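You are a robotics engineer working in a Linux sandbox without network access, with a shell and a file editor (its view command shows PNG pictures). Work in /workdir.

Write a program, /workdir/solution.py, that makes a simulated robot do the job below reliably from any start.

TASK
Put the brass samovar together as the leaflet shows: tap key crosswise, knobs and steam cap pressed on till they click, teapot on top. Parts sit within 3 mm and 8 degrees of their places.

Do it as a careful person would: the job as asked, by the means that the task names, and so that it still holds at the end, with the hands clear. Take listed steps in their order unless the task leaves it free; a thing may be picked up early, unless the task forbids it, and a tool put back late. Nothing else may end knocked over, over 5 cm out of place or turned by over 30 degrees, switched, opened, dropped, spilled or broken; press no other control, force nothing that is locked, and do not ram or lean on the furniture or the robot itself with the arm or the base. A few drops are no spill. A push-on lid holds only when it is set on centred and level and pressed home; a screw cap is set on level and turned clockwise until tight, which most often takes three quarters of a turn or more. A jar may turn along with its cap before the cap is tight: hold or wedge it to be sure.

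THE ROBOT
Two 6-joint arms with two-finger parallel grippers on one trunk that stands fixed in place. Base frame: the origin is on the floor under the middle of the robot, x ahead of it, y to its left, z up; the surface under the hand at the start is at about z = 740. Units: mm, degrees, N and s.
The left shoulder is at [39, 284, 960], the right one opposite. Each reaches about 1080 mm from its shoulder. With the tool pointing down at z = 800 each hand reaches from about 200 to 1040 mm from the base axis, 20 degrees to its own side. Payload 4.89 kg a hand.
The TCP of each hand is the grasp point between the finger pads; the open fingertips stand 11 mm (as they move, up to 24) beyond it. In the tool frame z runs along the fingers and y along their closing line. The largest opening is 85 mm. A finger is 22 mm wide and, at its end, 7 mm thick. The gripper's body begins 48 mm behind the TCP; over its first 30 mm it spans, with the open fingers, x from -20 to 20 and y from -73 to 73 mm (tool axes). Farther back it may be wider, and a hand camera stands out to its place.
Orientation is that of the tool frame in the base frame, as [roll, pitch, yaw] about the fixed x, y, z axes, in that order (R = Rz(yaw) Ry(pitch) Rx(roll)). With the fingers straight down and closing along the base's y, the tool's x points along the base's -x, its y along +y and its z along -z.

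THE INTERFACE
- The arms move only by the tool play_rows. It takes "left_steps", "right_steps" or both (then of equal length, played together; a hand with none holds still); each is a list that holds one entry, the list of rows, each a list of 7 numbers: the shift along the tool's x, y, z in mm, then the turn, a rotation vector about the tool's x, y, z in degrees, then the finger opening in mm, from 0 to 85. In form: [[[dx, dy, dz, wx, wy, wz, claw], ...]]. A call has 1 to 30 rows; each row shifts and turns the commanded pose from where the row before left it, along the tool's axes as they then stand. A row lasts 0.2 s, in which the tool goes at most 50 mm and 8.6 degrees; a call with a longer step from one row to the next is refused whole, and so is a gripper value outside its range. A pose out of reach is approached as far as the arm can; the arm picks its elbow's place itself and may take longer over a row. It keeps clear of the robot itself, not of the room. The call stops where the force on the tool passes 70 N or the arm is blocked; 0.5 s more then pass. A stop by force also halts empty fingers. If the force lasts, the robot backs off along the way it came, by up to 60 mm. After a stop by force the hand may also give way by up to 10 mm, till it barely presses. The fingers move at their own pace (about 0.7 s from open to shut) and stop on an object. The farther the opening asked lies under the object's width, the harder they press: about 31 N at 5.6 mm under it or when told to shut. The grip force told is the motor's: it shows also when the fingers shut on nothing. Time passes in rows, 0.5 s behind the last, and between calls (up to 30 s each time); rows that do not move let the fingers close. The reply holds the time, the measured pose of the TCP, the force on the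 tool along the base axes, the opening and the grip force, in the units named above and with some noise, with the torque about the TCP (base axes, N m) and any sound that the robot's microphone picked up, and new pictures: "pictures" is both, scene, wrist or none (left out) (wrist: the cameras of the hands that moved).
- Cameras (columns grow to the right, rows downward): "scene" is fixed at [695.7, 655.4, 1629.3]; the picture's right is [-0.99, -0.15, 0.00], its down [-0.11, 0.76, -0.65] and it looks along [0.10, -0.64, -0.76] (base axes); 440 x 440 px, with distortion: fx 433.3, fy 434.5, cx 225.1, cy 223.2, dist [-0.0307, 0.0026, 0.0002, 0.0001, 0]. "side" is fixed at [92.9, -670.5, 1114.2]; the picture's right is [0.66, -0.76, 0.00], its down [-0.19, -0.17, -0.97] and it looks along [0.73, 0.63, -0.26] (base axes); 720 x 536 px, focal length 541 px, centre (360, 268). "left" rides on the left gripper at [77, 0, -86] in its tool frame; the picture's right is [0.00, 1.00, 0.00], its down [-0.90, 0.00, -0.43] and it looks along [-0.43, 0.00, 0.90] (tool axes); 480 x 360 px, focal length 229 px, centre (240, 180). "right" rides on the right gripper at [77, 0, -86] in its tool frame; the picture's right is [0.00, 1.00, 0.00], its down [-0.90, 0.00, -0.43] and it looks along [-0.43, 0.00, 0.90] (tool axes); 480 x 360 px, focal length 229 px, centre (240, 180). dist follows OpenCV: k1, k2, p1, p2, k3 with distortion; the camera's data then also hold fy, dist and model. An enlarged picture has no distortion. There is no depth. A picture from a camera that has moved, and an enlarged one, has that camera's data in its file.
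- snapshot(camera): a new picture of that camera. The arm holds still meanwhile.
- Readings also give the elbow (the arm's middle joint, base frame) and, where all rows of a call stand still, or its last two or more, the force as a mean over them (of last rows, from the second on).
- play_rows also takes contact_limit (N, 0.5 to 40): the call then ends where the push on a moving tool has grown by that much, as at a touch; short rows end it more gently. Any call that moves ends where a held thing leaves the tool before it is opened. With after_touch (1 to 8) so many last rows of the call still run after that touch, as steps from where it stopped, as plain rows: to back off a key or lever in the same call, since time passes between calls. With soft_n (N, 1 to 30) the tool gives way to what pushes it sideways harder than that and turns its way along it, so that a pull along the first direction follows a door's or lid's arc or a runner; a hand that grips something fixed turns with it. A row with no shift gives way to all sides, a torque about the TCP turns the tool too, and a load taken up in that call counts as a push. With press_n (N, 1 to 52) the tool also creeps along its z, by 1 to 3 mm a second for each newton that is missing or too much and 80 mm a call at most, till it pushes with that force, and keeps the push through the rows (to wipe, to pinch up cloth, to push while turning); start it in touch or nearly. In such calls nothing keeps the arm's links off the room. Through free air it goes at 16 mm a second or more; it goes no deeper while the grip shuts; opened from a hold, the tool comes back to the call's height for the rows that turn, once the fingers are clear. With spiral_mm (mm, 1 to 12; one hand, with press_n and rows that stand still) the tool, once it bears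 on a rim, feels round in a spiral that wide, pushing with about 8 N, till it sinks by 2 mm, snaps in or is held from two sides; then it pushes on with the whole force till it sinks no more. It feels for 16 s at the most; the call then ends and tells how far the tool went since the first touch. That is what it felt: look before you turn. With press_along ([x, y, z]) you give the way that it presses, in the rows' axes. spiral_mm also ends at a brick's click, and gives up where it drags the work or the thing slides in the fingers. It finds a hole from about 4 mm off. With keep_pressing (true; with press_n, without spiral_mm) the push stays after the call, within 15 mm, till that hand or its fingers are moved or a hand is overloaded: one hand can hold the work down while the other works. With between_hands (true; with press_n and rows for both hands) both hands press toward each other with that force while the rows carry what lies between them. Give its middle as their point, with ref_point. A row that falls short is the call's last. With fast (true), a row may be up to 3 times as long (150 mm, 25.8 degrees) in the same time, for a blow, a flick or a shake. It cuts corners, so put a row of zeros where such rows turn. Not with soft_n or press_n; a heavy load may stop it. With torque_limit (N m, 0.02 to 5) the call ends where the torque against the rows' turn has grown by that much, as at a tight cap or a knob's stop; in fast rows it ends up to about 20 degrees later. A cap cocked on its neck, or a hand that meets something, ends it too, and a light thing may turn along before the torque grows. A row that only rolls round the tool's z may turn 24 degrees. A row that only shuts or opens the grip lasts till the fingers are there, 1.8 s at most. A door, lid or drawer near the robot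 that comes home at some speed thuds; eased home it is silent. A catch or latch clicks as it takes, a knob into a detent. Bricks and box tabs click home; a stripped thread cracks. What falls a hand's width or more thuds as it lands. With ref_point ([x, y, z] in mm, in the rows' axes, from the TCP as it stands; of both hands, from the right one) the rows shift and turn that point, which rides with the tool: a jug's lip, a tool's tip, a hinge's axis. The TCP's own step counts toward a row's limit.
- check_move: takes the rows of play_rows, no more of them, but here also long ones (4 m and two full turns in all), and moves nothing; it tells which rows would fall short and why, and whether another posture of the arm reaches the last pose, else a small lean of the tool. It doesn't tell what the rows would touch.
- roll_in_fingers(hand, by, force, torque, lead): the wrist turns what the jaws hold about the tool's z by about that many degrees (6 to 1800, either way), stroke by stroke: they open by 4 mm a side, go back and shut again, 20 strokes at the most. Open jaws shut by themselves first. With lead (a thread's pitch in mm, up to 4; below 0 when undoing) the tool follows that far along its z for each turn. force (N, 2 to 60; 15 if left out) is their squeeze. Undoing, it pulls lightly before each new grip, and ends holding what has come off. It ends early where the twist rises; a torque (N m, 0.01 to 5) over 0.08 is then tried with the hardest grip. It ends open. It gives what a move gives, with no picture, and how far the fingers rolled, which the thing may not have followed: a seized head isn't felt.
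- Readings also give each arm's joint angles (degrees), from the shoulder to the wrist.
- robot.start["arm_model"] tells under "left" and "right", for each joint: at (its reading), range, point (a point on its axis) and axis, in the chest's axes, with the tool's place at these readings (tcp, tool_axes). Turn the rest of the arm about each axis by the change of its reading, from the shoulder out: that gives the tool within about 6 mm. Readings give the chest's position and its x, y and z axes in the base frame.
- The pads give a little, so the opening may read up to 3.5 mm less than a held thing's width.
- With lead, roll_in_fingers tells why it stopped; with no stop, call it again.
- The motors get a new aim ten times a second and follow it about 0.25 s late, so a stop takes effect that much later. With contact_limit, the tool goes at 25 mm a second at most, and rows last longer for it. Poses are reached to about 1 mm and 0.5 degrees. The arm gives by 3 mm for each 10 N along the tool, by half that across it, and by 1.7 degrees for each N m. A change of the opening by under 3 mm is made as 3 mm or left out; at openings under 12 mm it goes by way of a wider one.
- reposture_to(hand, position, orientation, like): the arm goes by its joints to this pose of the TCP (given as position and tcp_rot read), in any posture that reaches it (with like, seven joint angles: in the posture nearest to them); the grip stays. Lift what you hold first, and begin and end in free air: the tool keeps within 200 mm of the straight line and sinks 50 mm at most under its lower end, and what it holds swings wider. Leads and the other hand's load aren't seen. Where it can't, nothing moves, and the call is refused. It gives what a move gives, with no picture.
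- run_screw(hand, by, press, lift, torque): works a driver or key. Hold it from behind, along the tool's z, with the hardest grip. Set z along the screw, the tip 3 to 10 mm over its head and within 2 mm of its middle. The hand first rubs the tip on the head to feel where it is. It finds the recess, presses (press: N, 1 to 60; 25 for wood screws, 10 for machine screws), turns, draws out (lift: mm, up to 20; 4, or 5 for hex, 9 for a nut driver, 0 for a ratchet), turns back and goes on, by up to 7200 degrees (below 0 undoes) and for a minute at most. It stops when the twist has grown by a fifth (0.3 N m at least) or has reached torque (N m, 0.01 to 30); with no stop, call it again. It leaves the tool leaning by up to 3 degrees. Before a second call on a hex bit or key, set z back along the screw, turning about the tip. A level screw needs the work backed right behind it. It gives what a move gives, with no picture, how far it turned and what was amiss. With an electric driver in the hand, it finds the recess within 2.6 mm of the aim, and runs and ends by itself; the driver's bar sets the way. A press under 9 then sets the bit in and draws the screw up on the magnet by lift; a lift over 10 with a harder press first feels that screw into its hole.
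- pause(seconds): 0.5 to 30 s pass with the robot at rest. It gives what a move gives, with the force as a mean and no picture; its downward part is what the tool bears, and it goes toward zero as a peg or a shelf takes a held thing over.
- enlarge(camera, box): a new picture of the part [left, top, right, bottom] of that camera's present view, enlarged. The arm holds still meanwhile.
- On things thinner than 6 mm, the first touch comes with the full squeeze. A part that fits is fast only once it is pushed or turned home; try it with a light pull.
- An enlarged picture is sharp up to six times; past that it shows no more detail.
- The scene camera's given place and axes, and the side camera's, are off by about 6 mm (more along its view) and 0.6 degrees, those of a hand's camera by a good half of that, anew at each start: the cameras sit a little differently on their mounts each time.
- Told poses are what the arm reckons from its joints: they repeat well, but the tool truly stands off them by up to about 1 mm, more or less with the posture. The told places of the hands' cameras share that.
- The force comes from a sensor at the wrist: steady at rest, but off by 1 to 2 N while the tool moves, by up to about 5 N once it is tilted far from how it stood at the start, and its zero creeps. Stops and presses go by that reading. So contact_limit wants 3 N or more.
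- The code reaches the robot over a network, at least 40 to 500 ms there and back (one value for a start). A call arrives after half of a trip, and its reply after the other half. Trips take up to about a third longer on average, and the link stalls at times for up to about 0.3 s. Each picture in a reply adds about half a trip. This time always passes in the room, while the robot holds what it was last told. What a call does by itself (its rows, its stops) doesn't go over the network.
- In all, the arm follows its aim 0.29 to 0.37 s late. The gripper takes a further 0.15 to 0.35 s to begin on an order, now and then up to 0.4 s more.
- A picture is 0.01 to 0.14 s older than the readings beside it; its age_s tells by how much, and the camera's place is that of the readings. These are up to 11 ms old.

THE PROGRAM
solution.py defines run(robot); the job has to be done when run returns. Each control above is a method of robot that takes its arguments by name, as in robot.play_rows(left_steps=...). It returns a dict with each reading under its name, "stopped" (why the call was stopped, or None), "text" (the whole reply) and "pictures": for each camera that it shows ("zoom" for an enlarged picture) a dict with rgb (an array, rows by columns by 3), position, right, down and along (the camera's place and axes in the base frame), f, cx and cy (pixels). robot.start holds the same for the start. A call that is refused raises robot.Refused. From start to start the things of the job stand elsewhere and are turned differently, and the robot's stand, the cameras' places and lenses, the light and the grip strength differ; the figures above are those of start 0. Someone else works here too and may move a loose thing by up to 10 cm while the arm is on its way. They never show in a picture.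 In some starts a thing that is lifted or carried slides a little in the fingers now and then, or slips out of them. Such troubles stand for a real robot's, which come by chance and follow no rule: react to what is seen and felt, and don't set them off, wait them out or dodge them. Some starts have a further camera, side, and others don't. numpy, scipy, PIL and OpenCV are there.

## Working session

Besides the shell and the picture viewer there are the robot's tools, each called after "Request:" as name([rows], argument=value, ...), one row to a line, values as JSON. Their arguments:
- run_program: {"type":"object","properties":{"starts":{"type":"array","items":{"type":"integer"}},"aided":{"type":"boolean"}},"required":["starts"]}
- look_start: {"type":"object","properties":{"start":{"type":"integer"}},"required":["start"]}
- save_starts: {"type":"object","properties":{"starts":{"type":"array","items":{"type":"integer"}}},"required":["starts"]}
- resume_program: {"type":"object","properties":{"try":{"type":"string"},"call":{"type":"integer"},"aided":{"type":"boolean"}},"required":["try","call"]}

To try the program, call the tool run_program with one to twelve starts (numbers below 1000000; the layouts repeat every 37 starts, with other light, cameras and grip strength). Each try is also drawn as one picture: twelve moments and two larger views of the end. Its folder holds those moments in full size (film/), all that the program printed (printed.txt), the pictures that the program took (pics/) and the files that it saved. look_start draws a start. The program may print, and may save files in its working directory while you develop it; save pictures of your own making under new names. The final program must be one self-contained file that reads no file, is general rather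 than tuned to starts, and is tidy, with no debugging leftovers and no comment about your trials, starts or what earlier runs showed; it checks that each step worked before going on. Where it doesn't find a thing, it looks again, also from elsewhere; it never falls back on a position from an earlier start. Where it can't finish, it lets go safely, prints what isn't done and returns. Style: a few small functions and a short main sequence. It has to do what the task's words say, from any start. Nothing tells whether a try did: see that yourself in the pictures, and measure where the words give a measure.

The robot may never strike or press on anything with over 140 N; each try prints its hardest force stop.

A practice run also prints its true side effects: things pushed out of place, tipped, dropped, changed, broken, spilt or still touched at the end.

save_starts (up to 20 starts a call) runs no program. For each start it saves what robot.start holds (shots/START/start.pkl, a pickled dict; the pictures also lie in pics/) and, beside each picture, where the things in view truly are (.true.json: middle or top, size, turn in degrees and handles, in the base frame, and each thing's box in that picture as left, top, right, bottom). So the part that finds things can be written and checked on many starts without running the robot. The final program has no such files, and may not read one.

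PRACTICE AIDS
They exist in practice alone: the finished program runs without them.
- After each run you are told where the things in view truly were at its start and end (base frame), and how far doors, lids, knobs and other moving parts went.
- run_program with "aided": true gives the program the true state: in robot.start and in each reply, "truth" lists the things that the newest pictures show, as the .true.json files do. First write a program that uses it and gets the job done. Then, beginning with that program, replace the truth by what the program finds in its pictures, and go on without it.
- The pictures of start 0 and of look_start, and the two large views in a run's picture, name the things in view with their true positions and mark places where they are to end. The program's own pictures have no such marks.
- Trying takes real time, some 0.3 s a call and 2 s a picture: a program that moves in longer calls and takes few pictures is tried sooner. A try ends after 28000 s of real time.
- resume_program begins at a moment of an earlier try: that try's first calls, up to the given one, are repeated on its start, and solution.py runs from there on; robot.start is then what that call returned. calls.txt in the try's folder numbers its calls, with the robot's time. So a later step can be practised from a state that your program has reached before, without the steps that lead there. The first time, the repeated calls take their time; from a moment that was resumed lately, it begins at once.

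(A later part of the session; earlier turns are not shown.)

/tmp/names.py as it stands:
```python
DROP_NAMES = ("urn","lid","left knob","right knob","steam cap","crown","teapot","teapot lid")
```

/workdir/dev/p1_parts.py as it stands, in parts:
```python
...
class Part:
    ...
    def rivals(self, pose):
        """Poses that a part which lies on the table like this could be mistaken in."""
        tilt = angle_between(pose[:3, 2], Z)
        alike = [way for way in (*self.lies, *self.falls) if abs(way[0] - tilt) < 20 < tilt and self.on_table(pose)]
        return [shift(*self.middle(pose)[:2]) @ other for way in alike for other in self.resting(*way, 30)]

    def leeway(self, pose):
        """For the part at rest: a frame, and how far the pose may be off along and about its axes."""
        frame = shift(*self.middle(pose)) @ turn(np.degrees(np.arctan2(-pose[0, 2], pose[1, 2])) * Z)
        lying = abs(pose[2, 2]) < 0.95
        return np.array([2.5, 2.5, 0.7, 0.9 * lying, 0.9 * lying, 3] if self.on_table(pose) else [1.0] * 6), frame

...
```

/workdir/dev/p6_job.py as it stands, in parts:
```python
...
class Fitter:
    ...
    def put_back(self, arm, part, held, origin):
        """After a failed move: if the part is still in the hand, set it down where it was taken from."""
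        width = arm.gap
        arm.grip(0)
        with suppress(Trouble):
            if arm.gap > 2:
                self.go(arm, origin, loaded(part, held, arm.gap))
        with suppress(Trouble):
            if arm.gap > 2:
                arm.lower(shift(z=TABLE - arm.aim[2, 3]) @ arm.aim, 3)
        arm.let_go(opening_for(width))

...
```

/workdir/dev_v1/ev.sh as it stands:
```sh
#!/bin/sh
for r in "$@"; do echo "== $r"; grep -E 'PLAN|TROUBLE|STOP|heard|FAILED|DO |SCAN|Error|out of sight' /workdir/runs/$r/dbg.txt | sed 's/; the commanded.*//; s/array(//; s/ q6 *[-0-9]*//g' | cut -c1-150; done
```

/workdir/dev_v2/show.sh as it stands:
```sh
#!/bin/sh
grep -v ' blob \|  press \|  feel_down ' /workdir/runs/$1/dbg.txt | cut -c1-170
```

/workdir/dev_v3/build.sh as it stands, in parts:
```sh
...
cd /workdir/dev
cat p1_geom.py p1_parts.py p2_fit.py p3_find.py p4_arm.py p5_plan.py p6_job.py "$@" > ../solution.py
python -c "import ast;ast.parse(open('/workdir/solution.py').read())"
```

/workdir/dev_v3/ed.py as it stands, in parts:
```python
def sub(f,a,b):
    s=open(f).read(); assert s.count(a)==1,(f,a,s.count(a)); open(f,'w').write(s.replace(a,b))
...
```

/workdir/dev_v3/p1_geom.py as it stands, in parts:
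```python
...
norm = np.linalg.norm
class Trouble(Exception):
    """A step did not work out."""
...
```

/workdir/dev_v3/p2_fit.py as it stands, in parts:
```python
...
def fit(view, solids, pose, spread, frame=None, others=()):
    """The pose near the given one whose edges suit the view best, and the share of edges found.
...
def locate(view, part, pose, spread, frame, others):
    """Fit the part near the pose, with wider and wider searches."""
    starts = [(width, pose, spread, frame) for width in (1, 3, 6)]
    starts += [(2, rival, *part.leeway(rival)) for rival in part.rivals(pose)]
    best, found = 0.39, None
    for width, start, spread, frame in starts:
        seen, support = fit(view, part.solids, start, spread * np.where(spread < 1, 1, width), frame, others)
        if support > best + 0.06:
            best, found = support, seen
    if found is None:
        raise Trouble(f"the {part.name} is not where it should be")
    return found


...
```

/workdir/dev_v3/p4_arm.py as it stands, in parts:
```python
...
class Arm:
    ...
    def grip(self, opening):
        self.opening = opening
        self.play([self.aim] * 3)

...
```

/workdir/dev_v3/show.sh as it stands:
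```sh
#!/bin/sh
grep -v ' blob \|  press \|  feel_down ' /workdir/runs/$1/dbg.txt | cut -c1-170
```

```bash
cd /workdir/dev && cat p5_plan.py; cat inject.py; cat ev.sh
```

```text
# ---------------------------------------------------------------- the room, grasps and paths

REGRASP = 4
LOW, HIGH = -3000, 100
UP, BACK = shift(z=HOVER), shift(z=-90)


class Room:
    """What is known of the table: the parts, how far its top goes and where the leaflet leans."""

    def __init__(self):
        self.parts = samovar()
        self.leaflet = np.array([[1500.0, 0, TABLE]])
        self.spots, self.inland = np.zeros((0, 3)), None

    def known(self, but=None):
        return [part for part in self.parts if part.pose is not None and part is not but]

    def missing(self):
        return [part for part in self.parts if part.pose is None]

    def sort_knobs(self):
        """The knobs are alike: let the one that lies farther left be the left one."""
        left, right = (part for part in self.known() + self.missing() if "knob" in part.name)
        if right.pose is not None and left.pose[1, 3] < right.pose[1, 3]:
            left.pose, right.pose = right.pose, left.pose

    def move_samovar(self, base, seen):
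        """Take note of where one of the assembled parts was seen; the others go along with it."""
        slide = shift(*(seen - base.pose)[:2, 3])
        for part in self.known(base):
            if part.mounted or part is self.parts[0]:
                part.pose = slide @ part.pose
        base.pose = shift(z=base.pose[2, 3] - seen[2, 3]) @ seen

    def cloud(self, but=None, fine=False):
        return np.vstack([self.leaflet, *(apply(part.pose, part.skin if fine else part.coarse) for part in self.known(but))])

    def chart(self, survey):
        """Map the table from the survey's masks. What covers its far side is taken as a leaning board."""
        grid = np.stack(np.meshgrid(np.arange(480, 1300, 5), np.arange(-800, 801, 5), TABLE), -1)[:, :, 0]
        bare, covered, under = np.zeros((3, *grid.shape[:2]), bool)
        for masks in survey:
            pixels, explained = masks.view.project(grid), masks.explained(self.known())
            for chart, mask in (bare, ~masks.filled), (covered, masks.filled & ~explained), (under, explained):
                chart |= masks.view.contains(pixels) & (sample(np.float32(mask & ~masks.hand), pixels / 2) > 0.9)
        board = covered & ~bare & (grid[..., 0] > 880) & (bare.sum(1, keepdims=True) > 40)
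        board = cv2.morphologyEx(board.astype(np.uint8), cv2.MORPH_OPEN, square(9))
        for contour in cv2.findContours(board, cv2.RETR_EXTERNAL, cv2.CHAIN_APPROX_SIMPLE)[0]:
            cv2.fillConvexPoly(board, cv2.convexHull(contour), 1)
        heights = 11.0 * np.cumsum(board, 1)
        self.leaflet = np.vstack([self.leaflet, (grid + heights[..., None] * Z)[(board > 0) & (heights < 290)]])
        top = cv2.morphologyEx(np.uint8(bare | under), cv2.MORPH_CLOSE, square(5))
        self.inland = 5 * cv2.distanceTransform(top, cv2.DIST_L2, 3)
        self.spots = grid[::4, ::4][self.inland[::4, ::4] > 70]

    def danger(self, points):
        """How easily a part that fell at these points would go over the table's edge, from 0 to 1."""
        return np.exp(-sample(self.inland, (points[None, :, :2] - (480, -800)) / 5)[0] / 90)

    def free_spots(self, part):
        """Places where the part can be put down, well away from the stand: near its own, and some in easy reach."""
        radius = norm(part.box.half if part.lies else part.box.half[:2])
        room = cKDTree(self.cloud(part)[:, :2]).query(self.spots[:, :2])[0] - radius
        room = np.minimum(room, norm(self.spots[:, :2] - self.parts[0].pose[:2, 3], axis=1) - 140 - radius)
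        appeal = 2 * np.minimum(room, 80) - 200 * self.danger(self.spots) - 1e4 * (room < 12)
        wishes = [part.middle(part.pose)[:2], *((x, y) for x in (700, 790) for y in (-280, -100, 100, 280))]
        picks = [np.argmax(appeal - norm(self.spots[:, :2] - wish, axis=1)) for wish in wishes]
        return np.array([self.spots[k] for k in dict.fromkeys(picks) if room[k] > 12]).reshape(-1, 3)


class Shape:
    """Boxes that ride on the tool."""

    def __init__(self, boxes):
        corners = skin(boxes, 999)
        self.corners = corners[ConvexHull(corners).vertices]
        self.frames = np.float32(inv([box.frame for box in boxes])[:, :3])
        self.halves = np.float32([box.half for box in boxes])[..., None]

    def distance(self, tool, cloud, enough):
        """The least distance from the cloud to the boxes, up to enough."""
        local = inv(tool)[:3, :3] @ cloud.T + inv(tool)[:3, 3:]
        low, high = self.corners.min(0)[:, None] - enough, self.corners.max(0)[:, None] + enough
        near = np.float32(local[:, np.all((local > low) & (local < high), axis=0)])
        over = np.maximum(np.abs(self.frames[..., :3] @ near + self.frames[..., 3:]) - self.halves, 0)
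        return np.sqrt(np.sum(over ** 2, 1).min(initial=enough ** 2))

    def clearance(self, tool, cloud, enough):
        """The least distance from the cloud, up to enough, on the way down to the tool's pose."""
        height, least = 0, enough
        while height < HOVER + 4 and least > 1:
            distance = self.distance(shift(z=height) @ tool, cloud, enough + 12)
            least = min(least, distance)
            height += distance - least + 4
        return least

    def headroom(self, tools, balls):
        """For an array of tool poses: how far the boxes and the arm's balls stay above the table."""
        boxes = (tools[..., 2, :3] @ self.corners.T).min(-1) + tools[..., 2, 3]
        return np.minimum(boxes, (balls[..., 2] - 65 + np.maximum(460 - balls[..., 0], 0) * 3).min(-1)) - TABLE


def loaded(part, held, gap):
    """The hand's shape with a part in it, slab by slab."""
    slabs = np.array_split(part.skin[np.argsort(part.skin[:, 2])], 8)
    return Shape(gripper(gap) + [Block(slab.min(0), slab.max(0), held) for slab in slabs])


BENDS = [np.zeros(3), *(ring(size, 0, angle) for size in (70, 140, 230) for angle in np.radians([180, 120, 240, 60, 300, 0]))]


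def routes(side, start, target, shape, cloud, rise):
    """Paths from start to target that the arm can follow without touching anything.

    They arch upward by rise; with a large negative one they keep as low as they can."""
    def room(tool):
        balls = posture(side, tool)[2]
        return min(shape.distance(tool, cloud, 30), cdist(balls, cloud[::5]).min() - 65, shape.headroom(tool, balls))

    def wanted(tool, margin, taper):
        """The room to keep: the margin, or less near a tight end."""
        return min(margin, *(spare + taper * norm((tool - end)[:2] * (100, 100, 100, 1)) for end, spare in ends))

    def free_height(tool, margin, taper):
        while (lack := wanted(tool, margin, taper) - room(tool)) > 0 and tool[2, 3] < TABLE + 500:
            tool = shift(z=lack + 4) @ tool
        return tool[2, 3]

    ends, shares = [(tool, room(tool) - 2) for tool in (start, target)], np.linspace(0, 1, 25)
    for (margin, taper, arch), wind in itertools.product([(20, 9, rise), (10, 0.25, min(rise, 0))], (0, 360, -360)):
        for bend in BENDS:
            way = between(start, target, shares, wind)
            way[:, :3, 3] += np.outer(4 * shares * (1 - shares), bend + arch * Z)
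            way[:, 2, 3] = np.maximum(way[:, 2, 3], TABLE)
            if np.abs(np.diff(posture(side, way)[0][:, 5])).max() > 180:
                continue
            heights = [free_height(tool, margin, taper) for tool in way]
            way[:, 2, 3] = (heights - 1.5 * np.maximum(cdist(way[:, :2, 3], way[:, :2, 3]) - 20, 0)).max(1)
            path = np.vstack([paced(leg, 35 if rise > 0 else 22) for leg in ([start, way[0]], way, [way[-1], target])])
            joints, spare, _ = posture(side, np.array([start, *path]))
            if spare[1:].min() > min(spare[0] - 1, 0) and np.abs(np.diff(joints, axis=0)).max() < 30 \
                    and all(room(tool) > wanted(tool, margin / 2, 0.1) for tool in path):
                yield path


class Grasps:
    """The tool's poses, in the part's frame, in which it can hold the part.

    The first index tells the way of holding; the second runs over the part's equal turns."""
    TOUCHES = (12, 0), (8, 0), (5, 0), (3.5, 0), (6, 5), (6, -5), (3.5, 3.5), (3.5, -3.5), (3.5, 7), (3.5, -7), (2.8, 8), (2.8, -8)

    def __init__(self, part):
        self.part = part
        self.shapes = [Shape(gripper(hold.width + 4)[:8] + gripper(opening_for(hold.width))) for hold in part.holds]
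        ways, costs, self.holds = [], [], []
        for index, (low, high, width, turns, leans, frame) in enumerate(part.holds):
            heights, tip = {(low + high) / 2, max(high - 2.5, low)}, finger_tip(width)
            aims = [shift(z=z) @ aimed(yaw, lean) for z in heights for lean in leans for yaw in turns]
            tools = np.array([aim @ shift(x, 0, depth - tip) for aim in aims for depth, x in self.TOUCHES])
            line = inv(tools) @ np.linspace((0, 0, low, 1), (0, 0, high, 1), 12).T
            inside = np.minimum(11 - np.abs(line[:, 0]), tip - line[:, 2])
            ways.append(frame @ tools)
            costs.append(10 / inside.max(1) + 1 / (inside > 1).mean(1) - 1 + 2 * index)
            self.holds += [index] * len(tools)
        self.costs = np.concatenate(costs)
        self.tools = np.array([turn(360 / part.mates * k * Z) for k in range(part.mates)]) @ np.vstack(ways)[:, None]

    @cache
    def fits(self, way):
        return self.shapes[self.holds[way]].distance(self.tools[way, 0], self.part.skin, 2) > 1.6


def opening_for(width):
    return min(max(width + 14, 24), 85)


class Access:
    """The cost, for each hand, of each grasp of a part at one pose. Collisions are checked on demand."""

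    def __init__(self, grasps, pose, cloud, margin=9, toll=0):
        self.grasps, self.pose, self.cloud, self.margin, self.checked = grasps, pose, cloud, margin, set()
        upward = pose[2, :3] @ grasps.tools[..., :3, :3]
        ways, mates = np.nonzero((np.abs(upward[..., 1]) < 0.4) & (upward[..., 2] < 0.1))
        tools = pose @ grasps.tools[ways, mates]
        self.costs = np.full((2, *upward.shape[:2]), np.inf, np.float32)
        for costs, side in zip(self.costs, SIGN):
            _, spare, balls = posture(side, tools)
            spare = np.minimum(spare, posture(side, shift(z=HOVER + 5) @ tools)[1])
            height = np.choose(np.take(grasps.holds, ways), [shape.headroom(tools, balls) for shape in grasps.shapes])
            strain = 20 / (np.maximum(spare, 0) + 3) + 3 / np.maximum(height, 1)
            strain += 15 * np.abs(tools[:, 2, 1]) + 4 * (1 + tools[:, 2, 2]) + toll
            costs[ways, mates] = np.where((spare > 2) & (height > 1.5), strain, np.inf)

    @cached_property
    def near(self):
        return self.cloud[norm(self.cloud - self.grasps.part.middle(self.pose), axis=1) < 330]

    def shun(self, tool, extra, hands=slice(None)):
        """Make the grasps dearer that turn the tool much like this one."""
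        alike = np.einsum("ij,wmij->wm", (inv(self.pose) @ tool)[:3, :3], self.grasps.tools[..., :3, :3]) > 2.9
        self.costs[hands][..., alike] += extra

    def tool(self, hand, way):
        """The tool's pose for the cheapest turn of this grasp, or None if its check has made it dearer."""
        mate = self.costs[hand, way].argmin()
        tool, extra = self.pose @ self.grasps.tools[way, mate], np.zeros(2)
        if (way, mate) not in self.checked:
            self.checked.add((way, mate))
            shape = self.grasps.shapes[self.grasps.holds[way]]
            own = apply(self.pose, self.grasps.part.skin)
            room = shape.clearance(tool, self.near, self.margin) * (shape.clearance(tool, own, 3) > 1.5)
            extra[:] = [0.6 * (self.margin - room) if room > 2.4 and cdist(posture(side, tool)[2], self.cloud[::25]).min() > 75
                        else np.inf for side in SIGN]
            self.costs[:, way, mate] += extra
        return tool if extra[hand] < 0.2 else None


Move = namedtuple("Move", "cost hand way pick put end")


def shared_grasp(start, end):
    """The cheapest move with one grasp that suits both poses."""
    while np.isfinite((costs := start.grasps.costs + start.costs.min(-1) + end.costs.min(-1)).min()):
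        hand, way = np.unravel_index(costs.argmin(), costs.shape)
        if not start.grasps.fits(way):
            start.grasps.costs[way] = np.inf
        elif (put := end.tool(hand, way)) is not None and (pick := start.tool(hand, way)) is not None:
            return Move(costs.min(), hand, way, pick, put, end)
    return Move(np.inf, *[None] * 5)


def cheapest_chain(stops, ends, legs):
    """The cheapest series of stops from the first to one of the ends, as far as is known, and its cost."""
    costs = np.array([stop.costs.min(-1) + (stop.grasps.costs + REGRASP) / 2 for stop in stops]).reshape(len(stops), -1)
    done = np.array([stop in ends for stop in stops])
    to_go, chains = np.where(done, 0, np.inf), [[stop] for stop in stops]
    for _ in range(legs):
        arrive = costs + to_go[:, None]
        total = costs + arrive.min(0)
        following = arrive.argmin(0)[total.argmin(1)]
        chains = [[stop] + ([] if end else chains[k]) for stop, end, k in zip(stops, done, following)]
        to_go = np.where(done, 0, total.min(1))
    return chains[0], to_go[0]


def first_move(stops, ends, legs, cloud):
    """The first move of the cheapest chain that can be carried out, or None."""
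    part, holds = stops[0].grasps.part, stops[0].grasps.holds
    while np.isfinite((found := cheapest_chain(stops, ends, legs))[1]):
        moves = [shared_grasp(*pair) for pair in itertools.pairwise(found[0])]
        if sum(move.cost + REGRASP for move in moves) < found[1] + 0.5:
            _, hand, way, pick, put, end = moves[0]
            shape = loaded(part, inv(put) @ end.pose, part.holds[holds[way]].width)
            if next(routes(list(SIGN)[hand], UP @ pick, UP @ put, shape, cloud, LOW), None) is not None:
                return moves[0]
            end.shun(put, np.inf, hand)
    return None


def covered(points, cloud):
    """Whether some of the cloud hangs 9 to 35 mm over the points."""
    squash = np.array([1, 1, 1.5 / 13])
    return cKDTree(points * squash).query((cloud - 22 * Z) * squash, p=np.inf, distance_upper_bound=2)[0].min() < 1.5


def plan(room, part, seat):
    """The part's next move toward the seat; without a seat, to anywhere clear of the samovar.

    Returns the hand, the grasp, its width, and the part's pose after the move."""
    grasps, cloud, own = Grasps(part), room.cloud(part, fine=True), apply(part.pose, part.skin)
    if part.on_table(part.pose) and covered(own, cloud):
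        raise NoWay(f"the {part.name} lies under something")
    start = Access(grasps, part.pose, cloud)
    for tool in part.misses:
        start.shun(tool, 4)
    ends = [] if seat is None else [Access(grasps, seat, cloud, 3.5)]
    move = ends and first_move([start, *ends], ends, 1, room.cloud(part))
    if not move or move.cost > 12:
        def rests(attitudes, count):
            return [Access(grasps, shift(*spot[:2]) @ pose, cloud, toll=toll) for spot, toll in zip(spots[:count], tolls)
                    for attitude in attitudes for pose in part.resting(*attitude, 30)]
        spots = room.free_spots(part)
        tolls = 3 * room.danger(spots) + norm((spots - part.middle(part.pose))[:, :2], axis=1) / 150
        usual = rests([(0, 0), *part.lies], len(spots))
        others = rests(part.falls, 3) if part.pose[2, 2] < 0.9 and not part.lies else []
        move = first_move([start, *ends, *usual, *others], ends or usual, 3, room.cloud(part))
    if not move:
        raise NoWay(f"no hand can bring the {part.name} to its place")
    grasp = inv(move.end.pose) @ move.put
    part.pose = move.pick @ inv(grasp)
    return list(SIGN)[move.hand], grasp, part.holds[grasps.holds[move.way]].width, move.end.pose


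def loose_grasps(part):
    """Tool poses that get the fingers round the part anyhow, each with its opening and the space swept on the way in."""
    own = apply(part.pose, part.skin)
    aims = part.middle(part.pose), own[own[:, 2] > own[:, 2].max() - 5].mean(0) - 4 * Z
    for aim, tilt, azimuth in itertools.product(aims, (0, -25, -45, -55, -65), range(0, 360, 15)):
        tool = shift(*aim) @ aimed(azimuth, tilt)
        local = apply(inv(tool), own)
        across = np.append(local[(np.abs(local[:, 0]) < 12) & (local[:, 2] < 8), 1], 0)
        opening, tip = opening_for(np.ptp(across)), finger_tip(min(np.ptp(across), 80))
        shape = Shape([Block(-box.half, box.half, shift(z=share * BACK[2, 3]) @ box.frame)
                       for box in gripper(opening) for share in np.linspace(0, 1, 4)])
        tool = tool @ shift(0, (across.min() + across.max()) / 2, 6 - tip)
        tool = shift(z=max(TABLE + 3 - apply(tool @ shift(z=tip - finger_tip(opening)), shape.corners)[:, 2].min(), 0)) @ tool
        if apply(tool, tip * Z)[2] < own[:, 2].max() and shape.distance(tool, own, 3) > 2 \
                and all(norm(turn_of(inv(miss) @ tool)) > 20 for miss in part.misses):
            yield tool, opening, shape


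def plan_pull(room, part):
    """A hand, its opening, and the tool's poses before and after a level stroke that draws the part into the open."""
    cloud, own, middle = room.cloud(part), apply(part.pose, part.coarse), part.middle(part.pose)
    things, shares = cKDTree(cloud), np.linspace(0, 1, 14)
    berth = min(things.query(own)[0].min(), 5) - 1.5
    grasps = [(tool, opening, shape) for tool, opening, shape in loose_grasps(part) if shape.distance(tool, cloud, 4) > 3]
    strokes = np.vstack([ring(length, 3, np.radians(range(0, 360, 15))) for length in (70, 130)])
    ends = middle + strokes
    appeal = np.minimum(cKDTree(cloud[:, :2]).query(ends[:, :2])[0], 130) - 250 * room.danger(ends) - 0.3 * ends[:, 0]
    for stroke in strokes[np.argsort(-appeal)[:32]]:
        if min(things.query(own + share * stroke)[0].min() for share in shares) < berth:
            continue
        for (tool, opening, shape), side in itertools.product(grasps, SIGN):
            way = np.array([*(shift(*share * stroke) @ tool for share in shares), tool @ BACK])
            _, spare, balls = posture(side, way)
            if spare.min() > 6 and shape.headroom(way, balls).min() > 2 and cdist(np.vstack(balls), cloud[::5]).min() > 70 \
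                    and all(shape.distance(pose, cloud, 4) > 3 for pose in way[:-1]):
                return side, opening, tool, way[-2]
    raise NoWay(f"no hand can get at the {part.name}")


def hemmed_in(room, part, urn):
    """Whether the part will be hard to get at once the urn is in its place."""
    if norm((part.middle(part.pose) - urn.place[:3, 3])[:2]) > 260:
        return False
    crowded = Access(Grasps(part), part.pose, np.vstack([room.cloud(part, fine=True), apply(urn.place, urn.skin)]))
    free = Access(crowded.grasps, part.pose, room.cloud(part, fine=True))
    return shared_grasp(crowded, crowded).cost > shared_grasp(free, free).cost + 2.5


def fingertip_pose(room, part):
    """A hand, and its pose relative to the part's top, that sets the lowest edge of the shut fingertips on that top."""
    top, shape, cloud = shift(*part.top), Shape(gripper(0)), room.cloud(part, fine=True)
    sides = sorted(SIGN, key=lambda side: -SIGN[side] * part.top[1])
    for tilt, azimuth, side in itertools.product((20, 30, 12), sorted(range(-100, 101, 20), key=abs), sides):
        touch = aimed(azimuth, tilt) @ shift(-11, 0, -finger_tip(0))
        spare = posture(side, np.array([top @ touch, UP @ top @ touch]))[1]
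        if spare.min() > 10 and shape.clearance(top @ touch, cloud, 6) > 4:
            return side, touch
    raise Trouble(f"no fingertip can get at the {part.name}")

# ======== development only: let go of each part once in mid-carry
DROPS = dict(rng=None, done=set(), part=None, names=DROP_NAMES)
_put = Fitter.put
def put(self, arm, part, held, goal):
    if DROPS['rng'] is None: DROPS['rng'] = np.random.default_rng(int(abs(part.place[1, 3]) * 1000 + arm.green[0] * 1e5))
    DROPS['part'] = part if part.name in DROPS['names'] and part.name not in DROPS['done'] and (goal is None or DROPS['rng'].random() < .3) else None
    DROPS['held'] = held
    return _put(self, arm, part, held, goal)
Fitter.put = put
_follow = Arm.follow
def follow(self, path):
    part, DROPS['part'] = DROPS['part'], None
    if part is None: return _follow(self, path)
    DROPS['done'].add(part.name)
    k = int(DROPS['rng'].integers(min(5, len(path) - 2), max(len(path) - 3, 6))); first = max(0, k - 24)
    if first: self.play(path[:first])
    rows = []
    for i, pose in enumerate(path[first:k + 4], first):
        step, self.aim = inv(self.aim) @ pose, pose
        rows.append([*step[:3, 3].tolist(), *turn_of(step).tolist(), float(0 if i < k - 2 else min(85, self.gap + 14))])
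    self.read(self.robot.play_rows(**{self.side + "_steps": [rows]})); self.aim = self.pose
    m = part.middle(path[min(k, len(path) - 1)] @ DROPS['held'])
    say('    DROP', part.name, 'row', k, 'of', len(path), 'at', m, 'rel', (m - part.place[:3, 3])[:2], [l for l in self.text.split('\n') if 'heard' in l])
    self.robot.pause(seconds=1)
    raise Trouble('dropped')
Arm.follow = follow
_mount = Fitter.mount
def mount(self, part):
    try: _mount(self, part)
    except Trouble as e:
        say('GAVEUP', part.name, e); print('GAVEUP', part.name, str(e)[-40:])
        if part.name in ('urn', 'lid', 'crown', 'teapot'): raise
        if part.pose is None: part.pose = shift(2000, 0, 0)
Fitter.mount = mount
#!/bin/sh
# only the noteworthy lines
for r in "$@"; do echo "== $r $(grep -c PLAN /workdir/runs/$r/dbg.txt) plans, $(grep -c snap /workdir/runs/$r/dbg.txt) snaps"; grep -E 'TROUBLE|STOP|SLIP|thud|FAILED|DO press|Error|TURN [a-z ]* -?[0-9]' /workdir/runs/$r/dbg.txt | sed 's/; the commanded.*//; s/array(//; s/ q6 *[-0-9]*//g' | cut -c1-150; done
```

```bash
cd /workdir/runs && for d in 0*_start*; do if [ -f $d/dbg.txt ]; then grep -h -B3 'SLIP' $d/dbg.txt | awk -v d=$d '/lower z/{t=$1} /SLIP/{print d, "dt", $1-t, $0}' | cut -c1-130; fi; done | head -80; cat /workdir/dev/dbg.py
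```

```text
022_start6 dt 8   391 #172     SLIP at [ 750.7 -124.9  920.1]  in row 17 (right hand): the h ['heard: thud']
022_start6 dt 7   704 #301     SLIP at [715.2 116.8 867.1]  in row 4 (left hand): the hel []
026_start37 dt 9   581 #213     SLIP at [ 866.3 -256.6  933.6]  in row 12 (right hand): the h []
026_start4 dt 7   389 #160     SLIP at [680.9 128.3 891. ]  in row 14 (left hand): the he ['heard: thud']
026_start46 dt 8   102 #63     SLIP at [ 770.8 -215.6  810.1]  in row 17 (right hand): the h []
026_start48 dt 6    98 #54     SLIP at [919.7  61.8 831.1]  in row 8 (left hand): the hel []
027_start75 dt 3   450 #192     SLIP at [ 855.8 -213.9  792.9]  in row 4 (right hand): the he []
027_start75 dt 10   542 #222     SLIP at [847.9 157.6 801.3]  in row 8 (left hand): the hel []
027_start77 dt 7   179 #85     SLIP at [904.7 340.1 934.5]  in row 10 (left hand): the he []
028_start82 dt 9   770 #250     SLIP at [ 693.9 -127.5  794.8]  in row 18 (right hand): the h []
028_start83 dt 4  1040 #373     SLIP at [ 763.9 -145.   829.6]  in row 4 (right hand): the he []
028_start83 dt 3  1097 #386     SLIP at [ 763.8 -145.2  831.4]  in row 4 (right hand): the he []
028_start83 dt 4  1154 #399     SLIP at [ 763.9 -145.3  831.6]  in row 4 (right hand): the he []
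028_start83 dt 3  1210 #412     SLIP at [ 762.6 -144.   831.5]  in row 3 (right hand): the he []
028_start83 dt 4  1267 #425     SLIP at [ 762.9 -144.4  830.2]  in row 4 (right hand): the he []
028_start83 dt 3  1322 #438     SLIP at [ 762.2 -145.7  829.8]  in row 4 (right hand): the he []
028_start83 dt 3  1378 #451     SLIP at [ 761.4 -145.   831.3]  in row 4 (right hand): the he []
028_start83 dt 3  1435 #464     SLIP at [ 760.7 -143.9  830.9]  in row 4 (right hand): the he []
028_start83 dt 2  1490 #477     SLIP at [ 760.3 -144.6  831.6]  in row 4 (right hand): the he []
028_start83 dt 4  1547 #490     SLIP at [ 758.6 -144.8  830.7]  in row 4 (right hand): the he []
028_start83 dt 3  1603 #503     SLIP at [ 758.5 -144.3  831.4]  in row 3 (right hand): the he []
028_start83 dt 3  1659 #516     SLIP at [ 759.9 -143.5  831.3]  in row 4 (right hand): the he []
028_start92 dt 6   152 #79     SLIP at [881.6 289.6 957.5]  in row 12 (left hand): the he []
029_start90 dt 8  1073 #381     SLIP at [ 737.8 -100.9  890.7]  in row 7 (left hand): the hel []
029_start90 dt 3  1144 #403     SLIP at [ 752.5 -177.8  823.5]  in row 3 (right hand): the he []
030_start153 dt 10    82 #52     SLIP at [858.8  25.7 856.6]  in row 23 (left hand): the he []
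030_start153 dt 3   500 #211     SLIP at [ 782.3 -288.2  790.5]  in row 4 (right hand): the he []
030_start153 dt 11   751 #306     SLIP at [ 871.   -51.5 1068.7]  in row 28 (right hand): the h []
030_start155 dt 7   705 #278     SLIP at [ 816.8 -367.8  847. ]  in row 5 (right hand): the he []


# ======== development only
import pickle, traceback, time as _time
np.set_printoptions(precision=1, suppress=True, linewidth=200)
LOG = []; STATE = dict(t=0, n=0)
def say(*a): print('%5.0f #%d' % (STATE['t'], STATE['n']), *a, file=open('dbg.txt', 'a'))
def overlay(view, solids, pose, others, label):
    im = view.rgb.copy()
    try:
        P = Probes(view, solids, pose, others); o, w = P.match(np.zeros(len(P.pixels)), 1.5)
        for p, k in zip(P.pixels, w): cv2.circle(im, tuple(np.rint(p * 8).astype(int)), 6, (0, 255, 255) if k > .3 else (255, 0, 255), -1, cv2.LINE_AA, 3)
    except Exception: pass
    cv2.putText(im, label, (4, 18), 0, .6, (255, 255, 0), 2)
    cv2.imwrite('f%03d.jpg' % STATE['n'], im[..., ::-1])
def pack(view): return dict(rgb=view.rgb, f=view.f, c=view.centre, tool=view.tool, camera=view.camera, gap=view.gap)
_fit = fit
def fit(view, solids, pose, spread, frame=None, others=()):
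    r = _fit(view, solids, pose, spread, frame, others); STATE.setdefault('fits', []).append((view, solids, others, r)); return r
_locate = locate
def locate(view, part, pose, spread, frame, others):
    STATE['fits'] = []; found = None
    try:
        found = _locate(view, part, pose, spread, frame, others); return found
    finally:
        F = shift(*pose[:3, 3]) if frame is None or spread[1] != .5 else frame
        kind = 'seat ' if spread is IN_SEAT else 'table' if spread[0] == 2.5 else 'hand ' if spread[1] == .5 else 'put  '
        if STATE['fits']:
            got = STATE['fits'][0][3][0] if found is None else found
            d = inv(F) @ got @ inv(pose) @ F
            say('  look', kind, part.name, 'sup', ' '.join('%.2f' % f[3][1] for f in STATE['fits']), 'd', d[:3, 3], turn_of(d), 'at', got[:3, 3], 'FAILED' * (found is None))
            overlay(view, part.solids, got, others, '%d %s %s' % (STATE['n'], kind, part.name))
            LOG.append(dict(kind=kind, n=STATE['n'], name=part.name, view=pack(view), pose=pose, spread=spread, frame=frame, got=got, others=[(NAME[id(s)], p) for s, p in others]))
        else: say('  look', kind, part.name, 'out of sight')
_true_turn = true_turn
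def true_turn(view, part, pose, others):
    r = _true_turn(view, part, pose, others); a = None if r is None else round(turn_of(inv(pose) @ r)[2])
    if a != 0: say('  TURN', part.name, a)
    return r
NAME = {}
_samovar = samovar
def samovar():
    r = _samovar(); NAME.update({id(p.solids): p.name for p in r}); return r
_View = View.__init__
def _init(self, picture, tool, mount, gap): _View(self, picture, tool, mount, gap); self.gap = gap
View.__init__ = _init
_identify = identify
def identify(masks, point, missing, known, fallen):
    STATE['fits'] = []; r = _identify(masks, point, missing, known, fallen)
    say('  blob', point[:2], r and (r[0].name, str(r[0].middle(r[1])), 'tilt %.0f yaw %.0f' % (angle_between(r[1][:3, 2], Z), np.degrees(np.arctan2(r[1][1, 0], r[1][0, 0])))), ' '.join('%.2f' % f[3][1] for f in STATE['fits']))
    overlay(masks.view, r[0].solids if r else [Block((0,0,0),(1,1,1))], r[1] if r else np.eye(4), bodies(known), '%d %s' % (STATE['n'], r and r[0].name))
    LOG.append(dict(kind='blob', n=STATE['n'], view=pack(masks.view), point=point, missing=[p.name for p in missing], others=[(p.name, p.pose) for p in known], got=r and (r[0].name, r[1])))
    return r
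def _desc(side, T):
    z = T[:3, 2]; q, sp, _ = posture(side, T)
    return 'az%.0f tilt%.0f q6 %.0f sp%.0f' % (np.degrees(np.arctan2(z[1], z[0])), angle_between(z, -Z), q[5], sp)
_plan = plan
def plan(room, part, seat):
    t = _time.time(); r = _plan(room, part, seat)
    say('PLAN', part.name, r[0], 'w', r[2], 'SEAT' if r[3] is seat else ('rest', r[3][:3, 3], round(r[3][2, 2])), _desc(r[0], part.pose @ r[1]), '->', _desc(r[0], r[3] @ r[1]), '%.1fs' % (_time.time() - t))
    return r
_play = Arm.play
def play(self, poses, **o):
    try: r = _play(self, poses, **o)
    except Trouble: say('    SLIP at', self.pose[:3, 3], self.text.split('stopped')[-1][:30], [l for l in self.text.split('\n') if 'heard' in l]); raise
    odd = [l for l in self.text.split('\n') if not l.startswith(('left', 'right', 'chest', 't:', 'stopped'))]
    short = r and ('touch' if 'as was asked' in r else 'STOP ' + r)
    if r or o or odd or STATE.get('pressing'): say('    ' + (STATE.get('pressing') or ('lower' if o else 'move')), 'z %.1f' % self.pose[2, 3], 'to go', (poses[-1] - self.pose)[:3, 3], 'F', self.force, 'gap', self.gap, short or '', odd or '')
    return r
Arm.play = play
def _wrap(name):
    inner = getattr(Arm, name)
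    def outer(*a, **k):
        STATE['pressing'] = name
        try: return inner(*a, **k)
        finally: STATE['pressing'] = False
    setattr(Arm, name, outer)
_wrap('press'); _wrap('feel_down')
def _loud(name):
    inner = getattr(Fitter, name)
    def outer(*a, **k):
        if name != 'move': say('DO', name)
        try: return inner(*a, **k)
        except Trouble as e: say('TROUBLE in', name, ':', e); raise
    setattr(Fitter, name, outer)
for _n in 'move', 'put_back', 'press_home', 'pull': _loud(_n)
_plan_pull = plan_pull
def plan_pull(room, part):
    r = _plan_pull(room, part); say('PLAN pull', part.name, r[0], 'w %.0f' % r[1], r[2][:3, 3], '->', r[3][:3, 3], _desc(r[0], r[2])); return r
_blob = Masks.blob
_scan = Fitter.scan
def scan(self, arm):
    known = [(p.name, p.pose) for p in self.room.known()]; say('SCAN', arm.side, arm.pose[:3, 3], 'missing', len(self.room.missing())); n = STATE['n']; STATE['gap'] = arm.gap
    m = _scan(self, arm); LOG.append(dict(kind='scan', n=n, view=pack(m.view), green=arm.green, others=known)); return m
Fitter.scan = scan
_chart = Room.chart
def chart(self, survey):
    _chart(self, survey); LOG.append(dict(kind='chart', n=STATE['n'], leaflet=self.leaflet, spots=self.spots, inland=self.inland, others=[(p.name, p.pose) for p in self.known()]))
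Room.chart = chart
class Spy:
    def __init__(self, robot): self.robot = robot; self.start = robot.start; self.Refused = robot.Refused
    def __getattr__(self, name):
        def call(**k):
            r = getattr(self.robot, name)(**k); STATE['n'] += 1; STATE['t'] = r.get('t', STATE['t']); return r
        return call
_run = run
def run(robot):
    try: _run(Spy(robot))
    except Exception: say(traceback.format_exc()); print(traceback.format_exc()[-300:])
    say('END'); pickle.dump(LOG, open('log.pkl', 'wb'))
```

```bash
cd /workdir/dev && ./ev.sh 030_start148 030_start149 030_start150 030_start151 030_start152 030_start154 030_start155 030_start156 030_start157; ./show.sh 030_start149 | grep -n "tap key"
```

```text
== 030_start148 13 plans, 3 snaps
   36 #27   TURN lid -136
== 030_start149 16 plans, 3 snaps
   36 #30   TURN lid -40
  372 #156   look table left knob sup 0.07 0.07 0.07 0.07 0.18 0.20 0.16 0.12 0.12 0.09 0.12 0.09 0.06 0.11 0.10 0.10 0.18 0.15 0.13 0.17 0.04 0.07 0.
  372 #156 TROUBLE in move : the left knob is not where it should be
== 030_start150 13 plans, 3 snaps
   18 #21   TURN urn 180
   38 #25   TURN lid 92
== 030_start151 13 plans, 3 snaps
  166 #73   look seat  stand sup 0.78 d [-0.3 -0.1  0. ] [-0.  0. -0.] at [819.9 100.1 739.8] FAILED
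== 030_start152 12 plans, 3 snaps
   17 #20   TURN lid 52
  484 #189 DO press_home
  579 #228   look seat  crown sup 0.78 d [-0.4 -0.5  0. ] [ 0. -0. -0.] at [820.   99.9 934.6] FAILED
== 030_start154 15 plans, 3 snaps
   36 #28   TURN lid 144
  636 #232 TROUBLE in move : the fingers missed the teapot
== 030_start155 15 plans, 3 snaps
   19 #12   TURN urn 180
   36 #24   TURN lid 44
  211 #98   look table tap key sup 0.18 0.16 0.15 d [-3.5 -0.4 -0. ] [-0.   0.  -1.7] at [776.4 219.5 740. ] FAILED
  211 #98 TROUBLE in move : the tap key is not where it should be
  416 #175 DO press_home
  602 #235 DO press_home
  705 #278     SLIP at [ 816.8 -367.8  847. ]  in row 5 (right hand): the he []
  711 #281 TROUBLE in move : the part slipped out of the right hand
== 030_start156 13 plans, 3 snaps
   18 #17   TURN lid 180
   35 #24   TURN teapot 108
  536 #202 DO press_home
== 030_start157 12 plans, 3 snaps
44:  264 #121 PLAN tap key right w 35 SEAT az-1 tilt41 q6 -146 sp27 -> az0 tilt60 q6 13 sp52 0.5s
45:  280 #125   look table tap key sup 0.60 0.60 0.60 0.60 0.22 0.19 0.24 0.24 0.17 0.19 0.15 0.18 0.25 0.18 0.29 d [0.5 0.3 0.2] [-1.8  0.8 -1.3] at [747.  216.8 753. ] 
47:  303 #132   look hand  tap key sup 0.71 0.74 0.74 d [ 0.4 -0.8 -0. ] [-3.6 -1.  -2.1] at [782.6 -48.6 858.9] 
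50:  315 #138   look put   tap key sup 0.68 0.68 0.68 d [ 0.4  0.2 -1.7] [-0.2 -0.6  1.3] at [780.8 -48.5 821. ] 
```

```bash
cd /workdir && cp -r dev dev_v4 && cd dev && cat ed.py && cat build.sh drops.sh && python3 - <<'E'
from ed import *
sub('p2_fit.py', '''    starts = [(width, pose, spread, frame) for width in (1, 3, 6)]
    starts += [(2, rival, *part.leeway(rival)) for rival in part.rivals(pose)]
    best, found = 0.39, None
    for width, start, spread, frame in starts:
        seen, support = fit(view, part.solids, start, spread * np.where(spread < 1, 1, width), frame, others)
        if support > best + 0.06:
            best, found = support, seen
    if found is None:
        raise Trouble(f"the {part.name} is not where it should be")
    return found
''', '''    starts = [(width, pose, spread, frame) for width in (3, 6)]
    starts += [(2, rival, *part.leeway(rival)) for rival in part.rivals(pose)]
    found, best = fit(view, part.solids, pose, spread, frame, others)
    for width, start, spread, frame in starts:
        with suppress(OutOfSight):
            seen, support = fit(view, part.solids, start, spread * np.where(spread < 1, 1, width), frame, others)
            if support > best + 0.06:
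                found, best = seen, support
    if best < 0.45:
        raise Trouble(f"the {part.name} is not where it should be")
    return found
''')
sub('p6_job.py', '''        """After a failed move: if the part is still in the hand, set it down where it was taken from."""
        width = arm.gap
        arm.grip(0)
''', '''        """After a failed move: if the part is still in the hand, set it down where it was taken from.

        If it has slipped out over its seat, that is the first place to look for it."""
        width = arm.gap
        arm.grip(0)
        if arm.gap <= 2 and part.base.pose is not None and norm((arm.pose @ held - part.place)[:2, 3]) < 50:
            part.pose = part.place
''')
E
sed -e 's/k = int(DROPS.*; first = /k = max(2, len(path) - int(DROPS["rng"].integers(0, 5))); first = /' -e 's/(goal is None or DROPS\[.rng.\].random() < .3)/goal is None/' inject.py > inject_end.py; diff inject.py inject_end.py
```

```text
def sub(f,a,b):
    s=open(f).read(); assert s.count(a)==1,(f,a,s.count(a)); open(f,'w').write(s.replace(a,b))
def cut(f,a,b,new):
    s=open(f).read(); i=s.index(a); j=s.index(b,i) if b else len(s); open(f,'w').write(s[:i]+new+s[j:])
#!/bin/sh
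cd /workdir/dev
cat p1_geom.py p1_parts.py p2_fit.py p3_find.py p4_arm.py p5_plan.py p6_job.py "$@" > ../solution.py
python -c "import ast;ast.parse(open('/workdir/solution.py').read())"
#!/bin/sh
for r in "$@"; do echo "== $r"; awk '/DROP|SLIP/{f=1; print; next} f&&/blob.*\(/{print; next} /GAVEUP|STOP|Error|TROUBLE in (press|move : the (fing|.*(sit|go down|not where)))/{print} f&&/PLAN/{print} /snap|look put/{f=0}' /workdir/runs/$r/dbg.txt | sed "s/; the commanded.*//; s/array(//; s/ q6 *[-0-9]*//g; s/ sp[0-9]*//g; s/') 0\.\([0-9]*\) .*/ .\1/; s/blob \[[^]]*\] ('//; s/^ *[0-9]* //; s/\.[0-9]\b//g; s/  */ /g; s/['()]//g" | cut -c1-110; done
7c7
<     DROPS['part'] = part if part.name in DROPS['names'] and part.name not in DROPS['done'] and (goal is None or DROPS['rng'].random() < .3) else None
---
>     DROPS['part'] = part if part.name in DROPS['names'] and part.name not in DROPS['done'] and goal is None else None
16c16
<     k = int(DROPS['rng'].integers(min(5, len(path) - 2), max(len(path) - 3, 6))); first = max(0, k - 24)
---
>     k = max(2, len(path) - int(DROPS["rng"].integers(0, 5))); first = max(0, k - 24)
```

```bash
cd /workdir/dev && echo "DROP_NAMES = ('tap key','left knob','right knob','steam cap','teapot','teapot lid')" > /tmp/names.py && ./build.sh dbg.py /tmp/names.py inject_end.py
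```

```text
(no output)
```

Request:
run_program(starts=[158,160,161,162,166,150])

```text
start 158: the program ran to its end; ended at 1151 s after 451 calls; force stops 0; side effects: none; picture: runs/031_start158/film.png
truly, at the start (base frame, mm): fire grate middle [664.0, 61.0, 755.0], turned 35.0 degrees; samovar urn middle [861.0, 295.0, 824.0], turned 73.0 degrees; tap key middle [940.0, -23.0, 768.0], turned 85.0 degrees; samovar lid middle [852.0, -210.0, 753.0], turned -119.0 degrees; samovar crown middle [660.0, -397.0, 756.0], turned -166.0 degrees; small teapot middle [847.0, -407.0, 773.0], turned -150.0 degrees; small teapot lid middle [736.0, 462.0, 755.0], turned 11.0 degrees; lid knob middle [676.0, -224.0, 751.0], turned 105.0 degrees; lid knob middle [694.0, -47.0, 751.0], turned 112.0 degrees; steam cap middle [688.0, -288.0, 748.0], turned 112.0 degrees; key block middle [655.0, 230.0, 753.0], turned -90.0 degrees; samovar stand middle [820.0, 0.0, 767.0], turned -90.0 degrees; leaflet middle [1089.0, -353.0, 873.0], turned -84.0 degrees
truly, at the end (base frame, mm): fire grate middle [820.0, -1.0, 785.0], turned -166.0 degrees; samovar urn middle [791.0, 0.0, 865.0], turned -90.0 degrees; tap key middle [729.0, 0.0, 848.0], turned 90.0 degrees; samovar lid middle [820.0, -1.0, 918.0], turned -89.0 degrees; samovar crown middle [820.0, 0.0, 951.0], turned -6.0 degrees; small teapot middle [820.0, 1.0, 986.0], turned -90.0 degrees; small teapot lid middle [820.0, 0.0, 1027.0], turned -126.0 degrees; lid knob middle [821.0, -49.0, 931.0], turned -51.0 degrees; lid knob middle [819.0, 47.0, 931.0], turned -138.0 degrees; steam cap middle [850.0, -36.0, 928.0], turned -132.0 degrees
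GAVEUP steam cap the steam cap is nowhere to be seen

start 160: the program ran to its end; ended at 1460 s after 654 calls; force stops 0; side effects: none; picture: runs/031_start160/film.png
truly, at the start (base frame, mm): fire grate middle [736.0, 79.0, 755.0], turned 178.0 degrees; samovar urn middle [936.0, 269.0, 824.0], turned -159.0 degrees; tap key middle [846.0, 96.0, 768.0], turned -77.0 degrees; samovar lid middle [966.0, -172.0, 753.0], turned -144.0 degrees; samovar crown middle [811.0, -316.0, 756.0], turned 120.0 degrees; small teapot middle [982.0, -397.0, 773.0], turned -23.0 degrees; small teapot lid middle [749.0, 386.0, 755.0], turned 30.0 degrees; lid knob middle [666.0, -276.0, 751.0], turned 149.0 degrees; lid knob middle [810.0, -214.0, 751.0], turned -67.0 degrees; steam cap middle [814.0, -126.0, 748.0], turned -127.0 degrees; key block middle [705.0, 230.0, 753.0], turned -90.0 degrees
truly, at the end (base frame, mm): fire grate middle [871.0, 0.0, 785.0], turned 179.0 degrees; samovar urn middle [843.0, 0.0, 865.0], turned -89.0 degrees; tap key middle [781.0, -1.0, 848.0], turned 91.0 degrees; samovar lid middle [871.0, -1.0, 918.0], turned -89.0 degrees; samovar crown middle [871.0, -1.0, 951.0], turned 113.0 degrees; small teapot middle [871.0, 0.0, 986.0], turned -90.0 degrees; small teapot lid middle [871.0, 0.0, 1027.0], turned 12.0 degrees; lid knob middle [872.0, -49.0, 931.0], turned -78.0 degrees; lid knob middle [843.0, 35.0, 930.0], turned 114.0 degrees; steam cap middle [921.0, -15.0, 928.0], turned -162.0 degrees
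GAVEUP left knob the left knob is nowhere to be seen
GAVEUP steam cap the steam cap is nowhere to be seen

start 161: the program ran to its end; ended at 1298 s after 508 calls; force stops 0; side effects: sv knob on the floor; sv top on the floor; picture: runs/031_start161/film.png
truly, at the start (base frame, mm): fire grate middle [627.0, 7.0, 755.0], turned 34.0 degrees; samovar urn middle [1014.0, 242.0, 824.0], turned 177.0 degrees; tap key middle [717.0, 48.0, 768.0], turned 131.0 degrees; samovar lid middle [877.0, -143.0, 753.0], turned 179.0 degrees; samovar crown middle [667.0, -371.0, 756.0], turned -17.0 degrees; small teapot middle [879.0, -449.0, 773.0], turned -150.0 degrees; small teapot lid middle [735.0, 184.0, 755.0], turned -150.0 degrees; lid knob middle [757.0, -151.0, 751.0], turned -176.0 degrees; lid knob middle [933.0, -246.0, 751.0], turned 95.0 degrees; steam cap middle [781.0, -93.0, 748.0], turned -142.0 degrees; key block middle [655.0, 230.0, 753.0], turned -90.0 degrees; samovar stand middle [820.0, 0.0, 767.0], turned -90.0 degrees
truly, at the end (base frame, mm): fire grate middle [820.0, 1.0, 785.0], turned -16.0 degrees; samovar urn middle [792.0, 1.0, 865.0], turned -90.0 degrees; tap key middle [730.0, 1.0, 848.0], turned 90.0 degrees; samovar lid middle [821.0, -1.0, 918.0], turned -90.0 degrees; samovar crown middle [821.0, 1.0, 951.0], turned 136.0 degrees; small teapot middle [820.0, 3.0, 986.0], turned -90.0 degrees; small teapot lid middle [1232.0, -192.0, 14.0], turned -31.0 degrees; lid knob middle [666.0, 49.0, 11.0], turned -21.0 degrees; lid knob middle [821.0, -49.0, 931.0], turned 50.0 degrees; steam cap middle [860.0, -19.0, 928.0], turned 59.0 degrees
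GAVEUP left knob the left knob is nowhere to be seen
GAVEUP steam cap the steam cap is nowhere to be seen
GAVEUP teapot lid the teapot lid is nowhere to be seen

start 162: the program ran to its end; ended at 1318 s after 520 calls; force stops 0; side effects: none; picture: runs/031_start162/film.png
truly, at the start (base frame, mm): fire grate middle [979.0, 143.0, 755.0], turned 100.0 degrees; samovar urn middle [879.0, 377.0, 824.0], turned 86.0 degrees; tap key middle [694.0, 35.0, 768.0], turned 55.0 degrees; samovar lid middle [851.0, -138.0, 753.0], turned 11.0 degrees; samovar crown middle [662.0, -281.0, 756.0], turned 180.0 degrees; small teapot middle [799.0, -322.0, 773.0], turned 20.0 degrees; small teapot lid middle [721.0, 149.0, 755.0], turned 178.0 degrees; lid knob middle [703.0, 84.0, 751.0], turned -165.0 degrees; lid knob middle [645.0, -30.0, 751.0], turned -99.0 degrees; steam cap middle [660.0, -127.0, 748.0], turned 38.0 degrees; key block middle [655.0, 280.0, 753.0], turned -90.0 degrees; samovar stand middle [820.0, 50.0, 767.0], turned -90.0 degrees
truly, at the end (base frame, mm): fire grate middle [820.0, 51.0, 785.0], turned 90.0 degrees; samovar urn middle [792.0, 50.0, 865.0], turned -90.0 degrees; tap key middle [730.0, 50.0, 848.0], turned 90.0 degrees; samovar lid middle [821.0, 50.0, 918.0], turned -90.0 degrees; samovar crown middle [821.0, 51.0, 951.0], turned -121.0 degrees; small teapot middle [820.0, 51.0, 986.0], turned -91.0 degrees; small teapot lid middle [820.0, 51.0, 1027.0], turned 43.0 degrees; lid knob middle [829.0, 125.0, 912.0], turned 109.0 degrees; lid knob middle [1196.0, 47.0, 751.0], turned 103.0 degrees; steam cap middle [858.0, 34.0, 925.0], turned 177.0 degrees; key block middle [655.0, 280.0, 753.0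], turned -90.0 degrees
GAVEUP left knob the left knob is nowhere to be seen
GAVEUP right knob no hand can get at the right knob
GAVEUP steam cap the steam cap is nowhere to be seen

start 166: the program ran to its end; ended at 1126 s after 481 calls; force stops 0; side effects: none; picture: runs/031_start166/film.png
truly, at the start (base frame, mm): fire grate middle [642.0, 97.0, 755.0], turned 36.0 degrees; samovar urn middle [890.0, 315.0, 824.0], turned 66.0 degrees; tap key middle [790.0, 146.0, 768.0], turned 73.0 degrees; samovar lid middle [845.0, -171.0, 753.0], turned -72.0 degrees; samovar crown middle [778.0, -352.0, 756.0], turned -15.0 degrees; small teapot middle [840.0, -493.0, 773.0], turned -166.0 degrees; small teapot lid middle [710.0, 435.0, 755.0], turned 140.0 degrees; lid knob middle [726.0, -153.0, 751.0], turned 72.0 degrees; lid knob middle [935.0, -299.0, 751.0], turned -150.0 degrees; steam cap middle [987.0, -263.0, 748.0], turned 88.0 degrees; key block middle [655.0, 230.0, 753.0], turned -90.0 degrees; samovar stand middle [820.0, 0.0, 767.0], turned -90.0 degrees
truly, at the end (base frame, mm): fire grate middle [819.0, 0.0, 785.0], turned 26.0 degrees; samovar urn middle [792.0, 0.0, 865.0], turned -90.0 degrees; tap key middle [730.0, 0.0, 848.0], turned 91.0 degrees; samovar lid middle [821.0, -1.0, 918.0], turned -89.0 degrees; samovar crown middle [819.0, 0.0, 951.0], turned -38.0 degrees; small teapot middle [819.0, 0.0, 986.0], turned -90.0 degrees; small teapot lid middle [830.0, 11.0, 1034.0], turned -8.0 degrees; lid knob middle [824.0, 1.0, 817.0], turned 124.0 degrees; lid knob middle [821.0, -49.0, 931.0], turned -174.0 degrees; steam cap middle [861.0, -38.0, 928.0], turned 129.0 degrees
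GAVEUP left knob the left knob is nowhere to be seen
GAVEUP steam cap the steam cap is nowhere to be seen
GAVEUP teapot lid the teapot lid is nowhere to be seen

start 150: the program ran to its end; ended at 1032 s after 418 calls; force stops 0; side effects: none; picture: runs/031_start150/film.png
truly, at the start (base frame, mm): fire grate middle [719.0, -3.0, 755.0], turned 82.0 degrees; samovar urn middle [953.0, 237.0, 824.0], turned -129.0 degrees; tap key middle [799.0, 419.0, 768.0], turned -85.0 degrees; samovar lid middle [803.0, -242.0, 753.0], turned -83.0 degrees; samovar crown middle [766.0, -459.0, 756.0], turned -62.0 degrees; small teapot middle [917.0, -508.0, 773.0], turned -62.0 degrees; small teapot lid middle [707.0, 295.0, 755.0], turned 62.0 degrees; lid knob middle [827.0, -370.0, 751.0], turned -93.0 degrees; lid knob middle [700.0, -363.0, 751.0], turned 134.0 degrees; steam cap middle [948.0, -161.0, 748.0], turned 23.0 degrees; key block middle [705.0, 180.0, 753.0], turned -90.0 degrees; samovar stand middle [870.0, -50.0, 767.0], turned -90.0 degrees
truly, at the end (base frame, mm): fire grate middle [870.0, -49.0, 785.0], turned 61.0 degrees; samovar urn middle [841.0, -51.0, 865.0], turned -89.0 degrees; tap key middle [780.0, -51.0, 848.0], turned 91.0 degrees; samovar lid middle [870.0, -49.0, 918.0], turned -86.0 degrees; samovar crown middle [870.0, -50.0, 951.0], turned 93.0 degrees; small teapot middle [870.0, -49.0, 986.0], turned -89.0 degrees; small teapot lid middle [870.0, -49.0, 1027.0], turned 34.0 degrees; lid knob middle [873.0, -97.0, 931.0], turned -102.0 degrees; lid knob middle [866.0, -53.0, 815.0], turned -26.0 degrees; steam cap middle [918.0, -46.0, 928.0], turned 161.0 degrees
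GAVEUP left knob the left knob is nowhere to be seen
```

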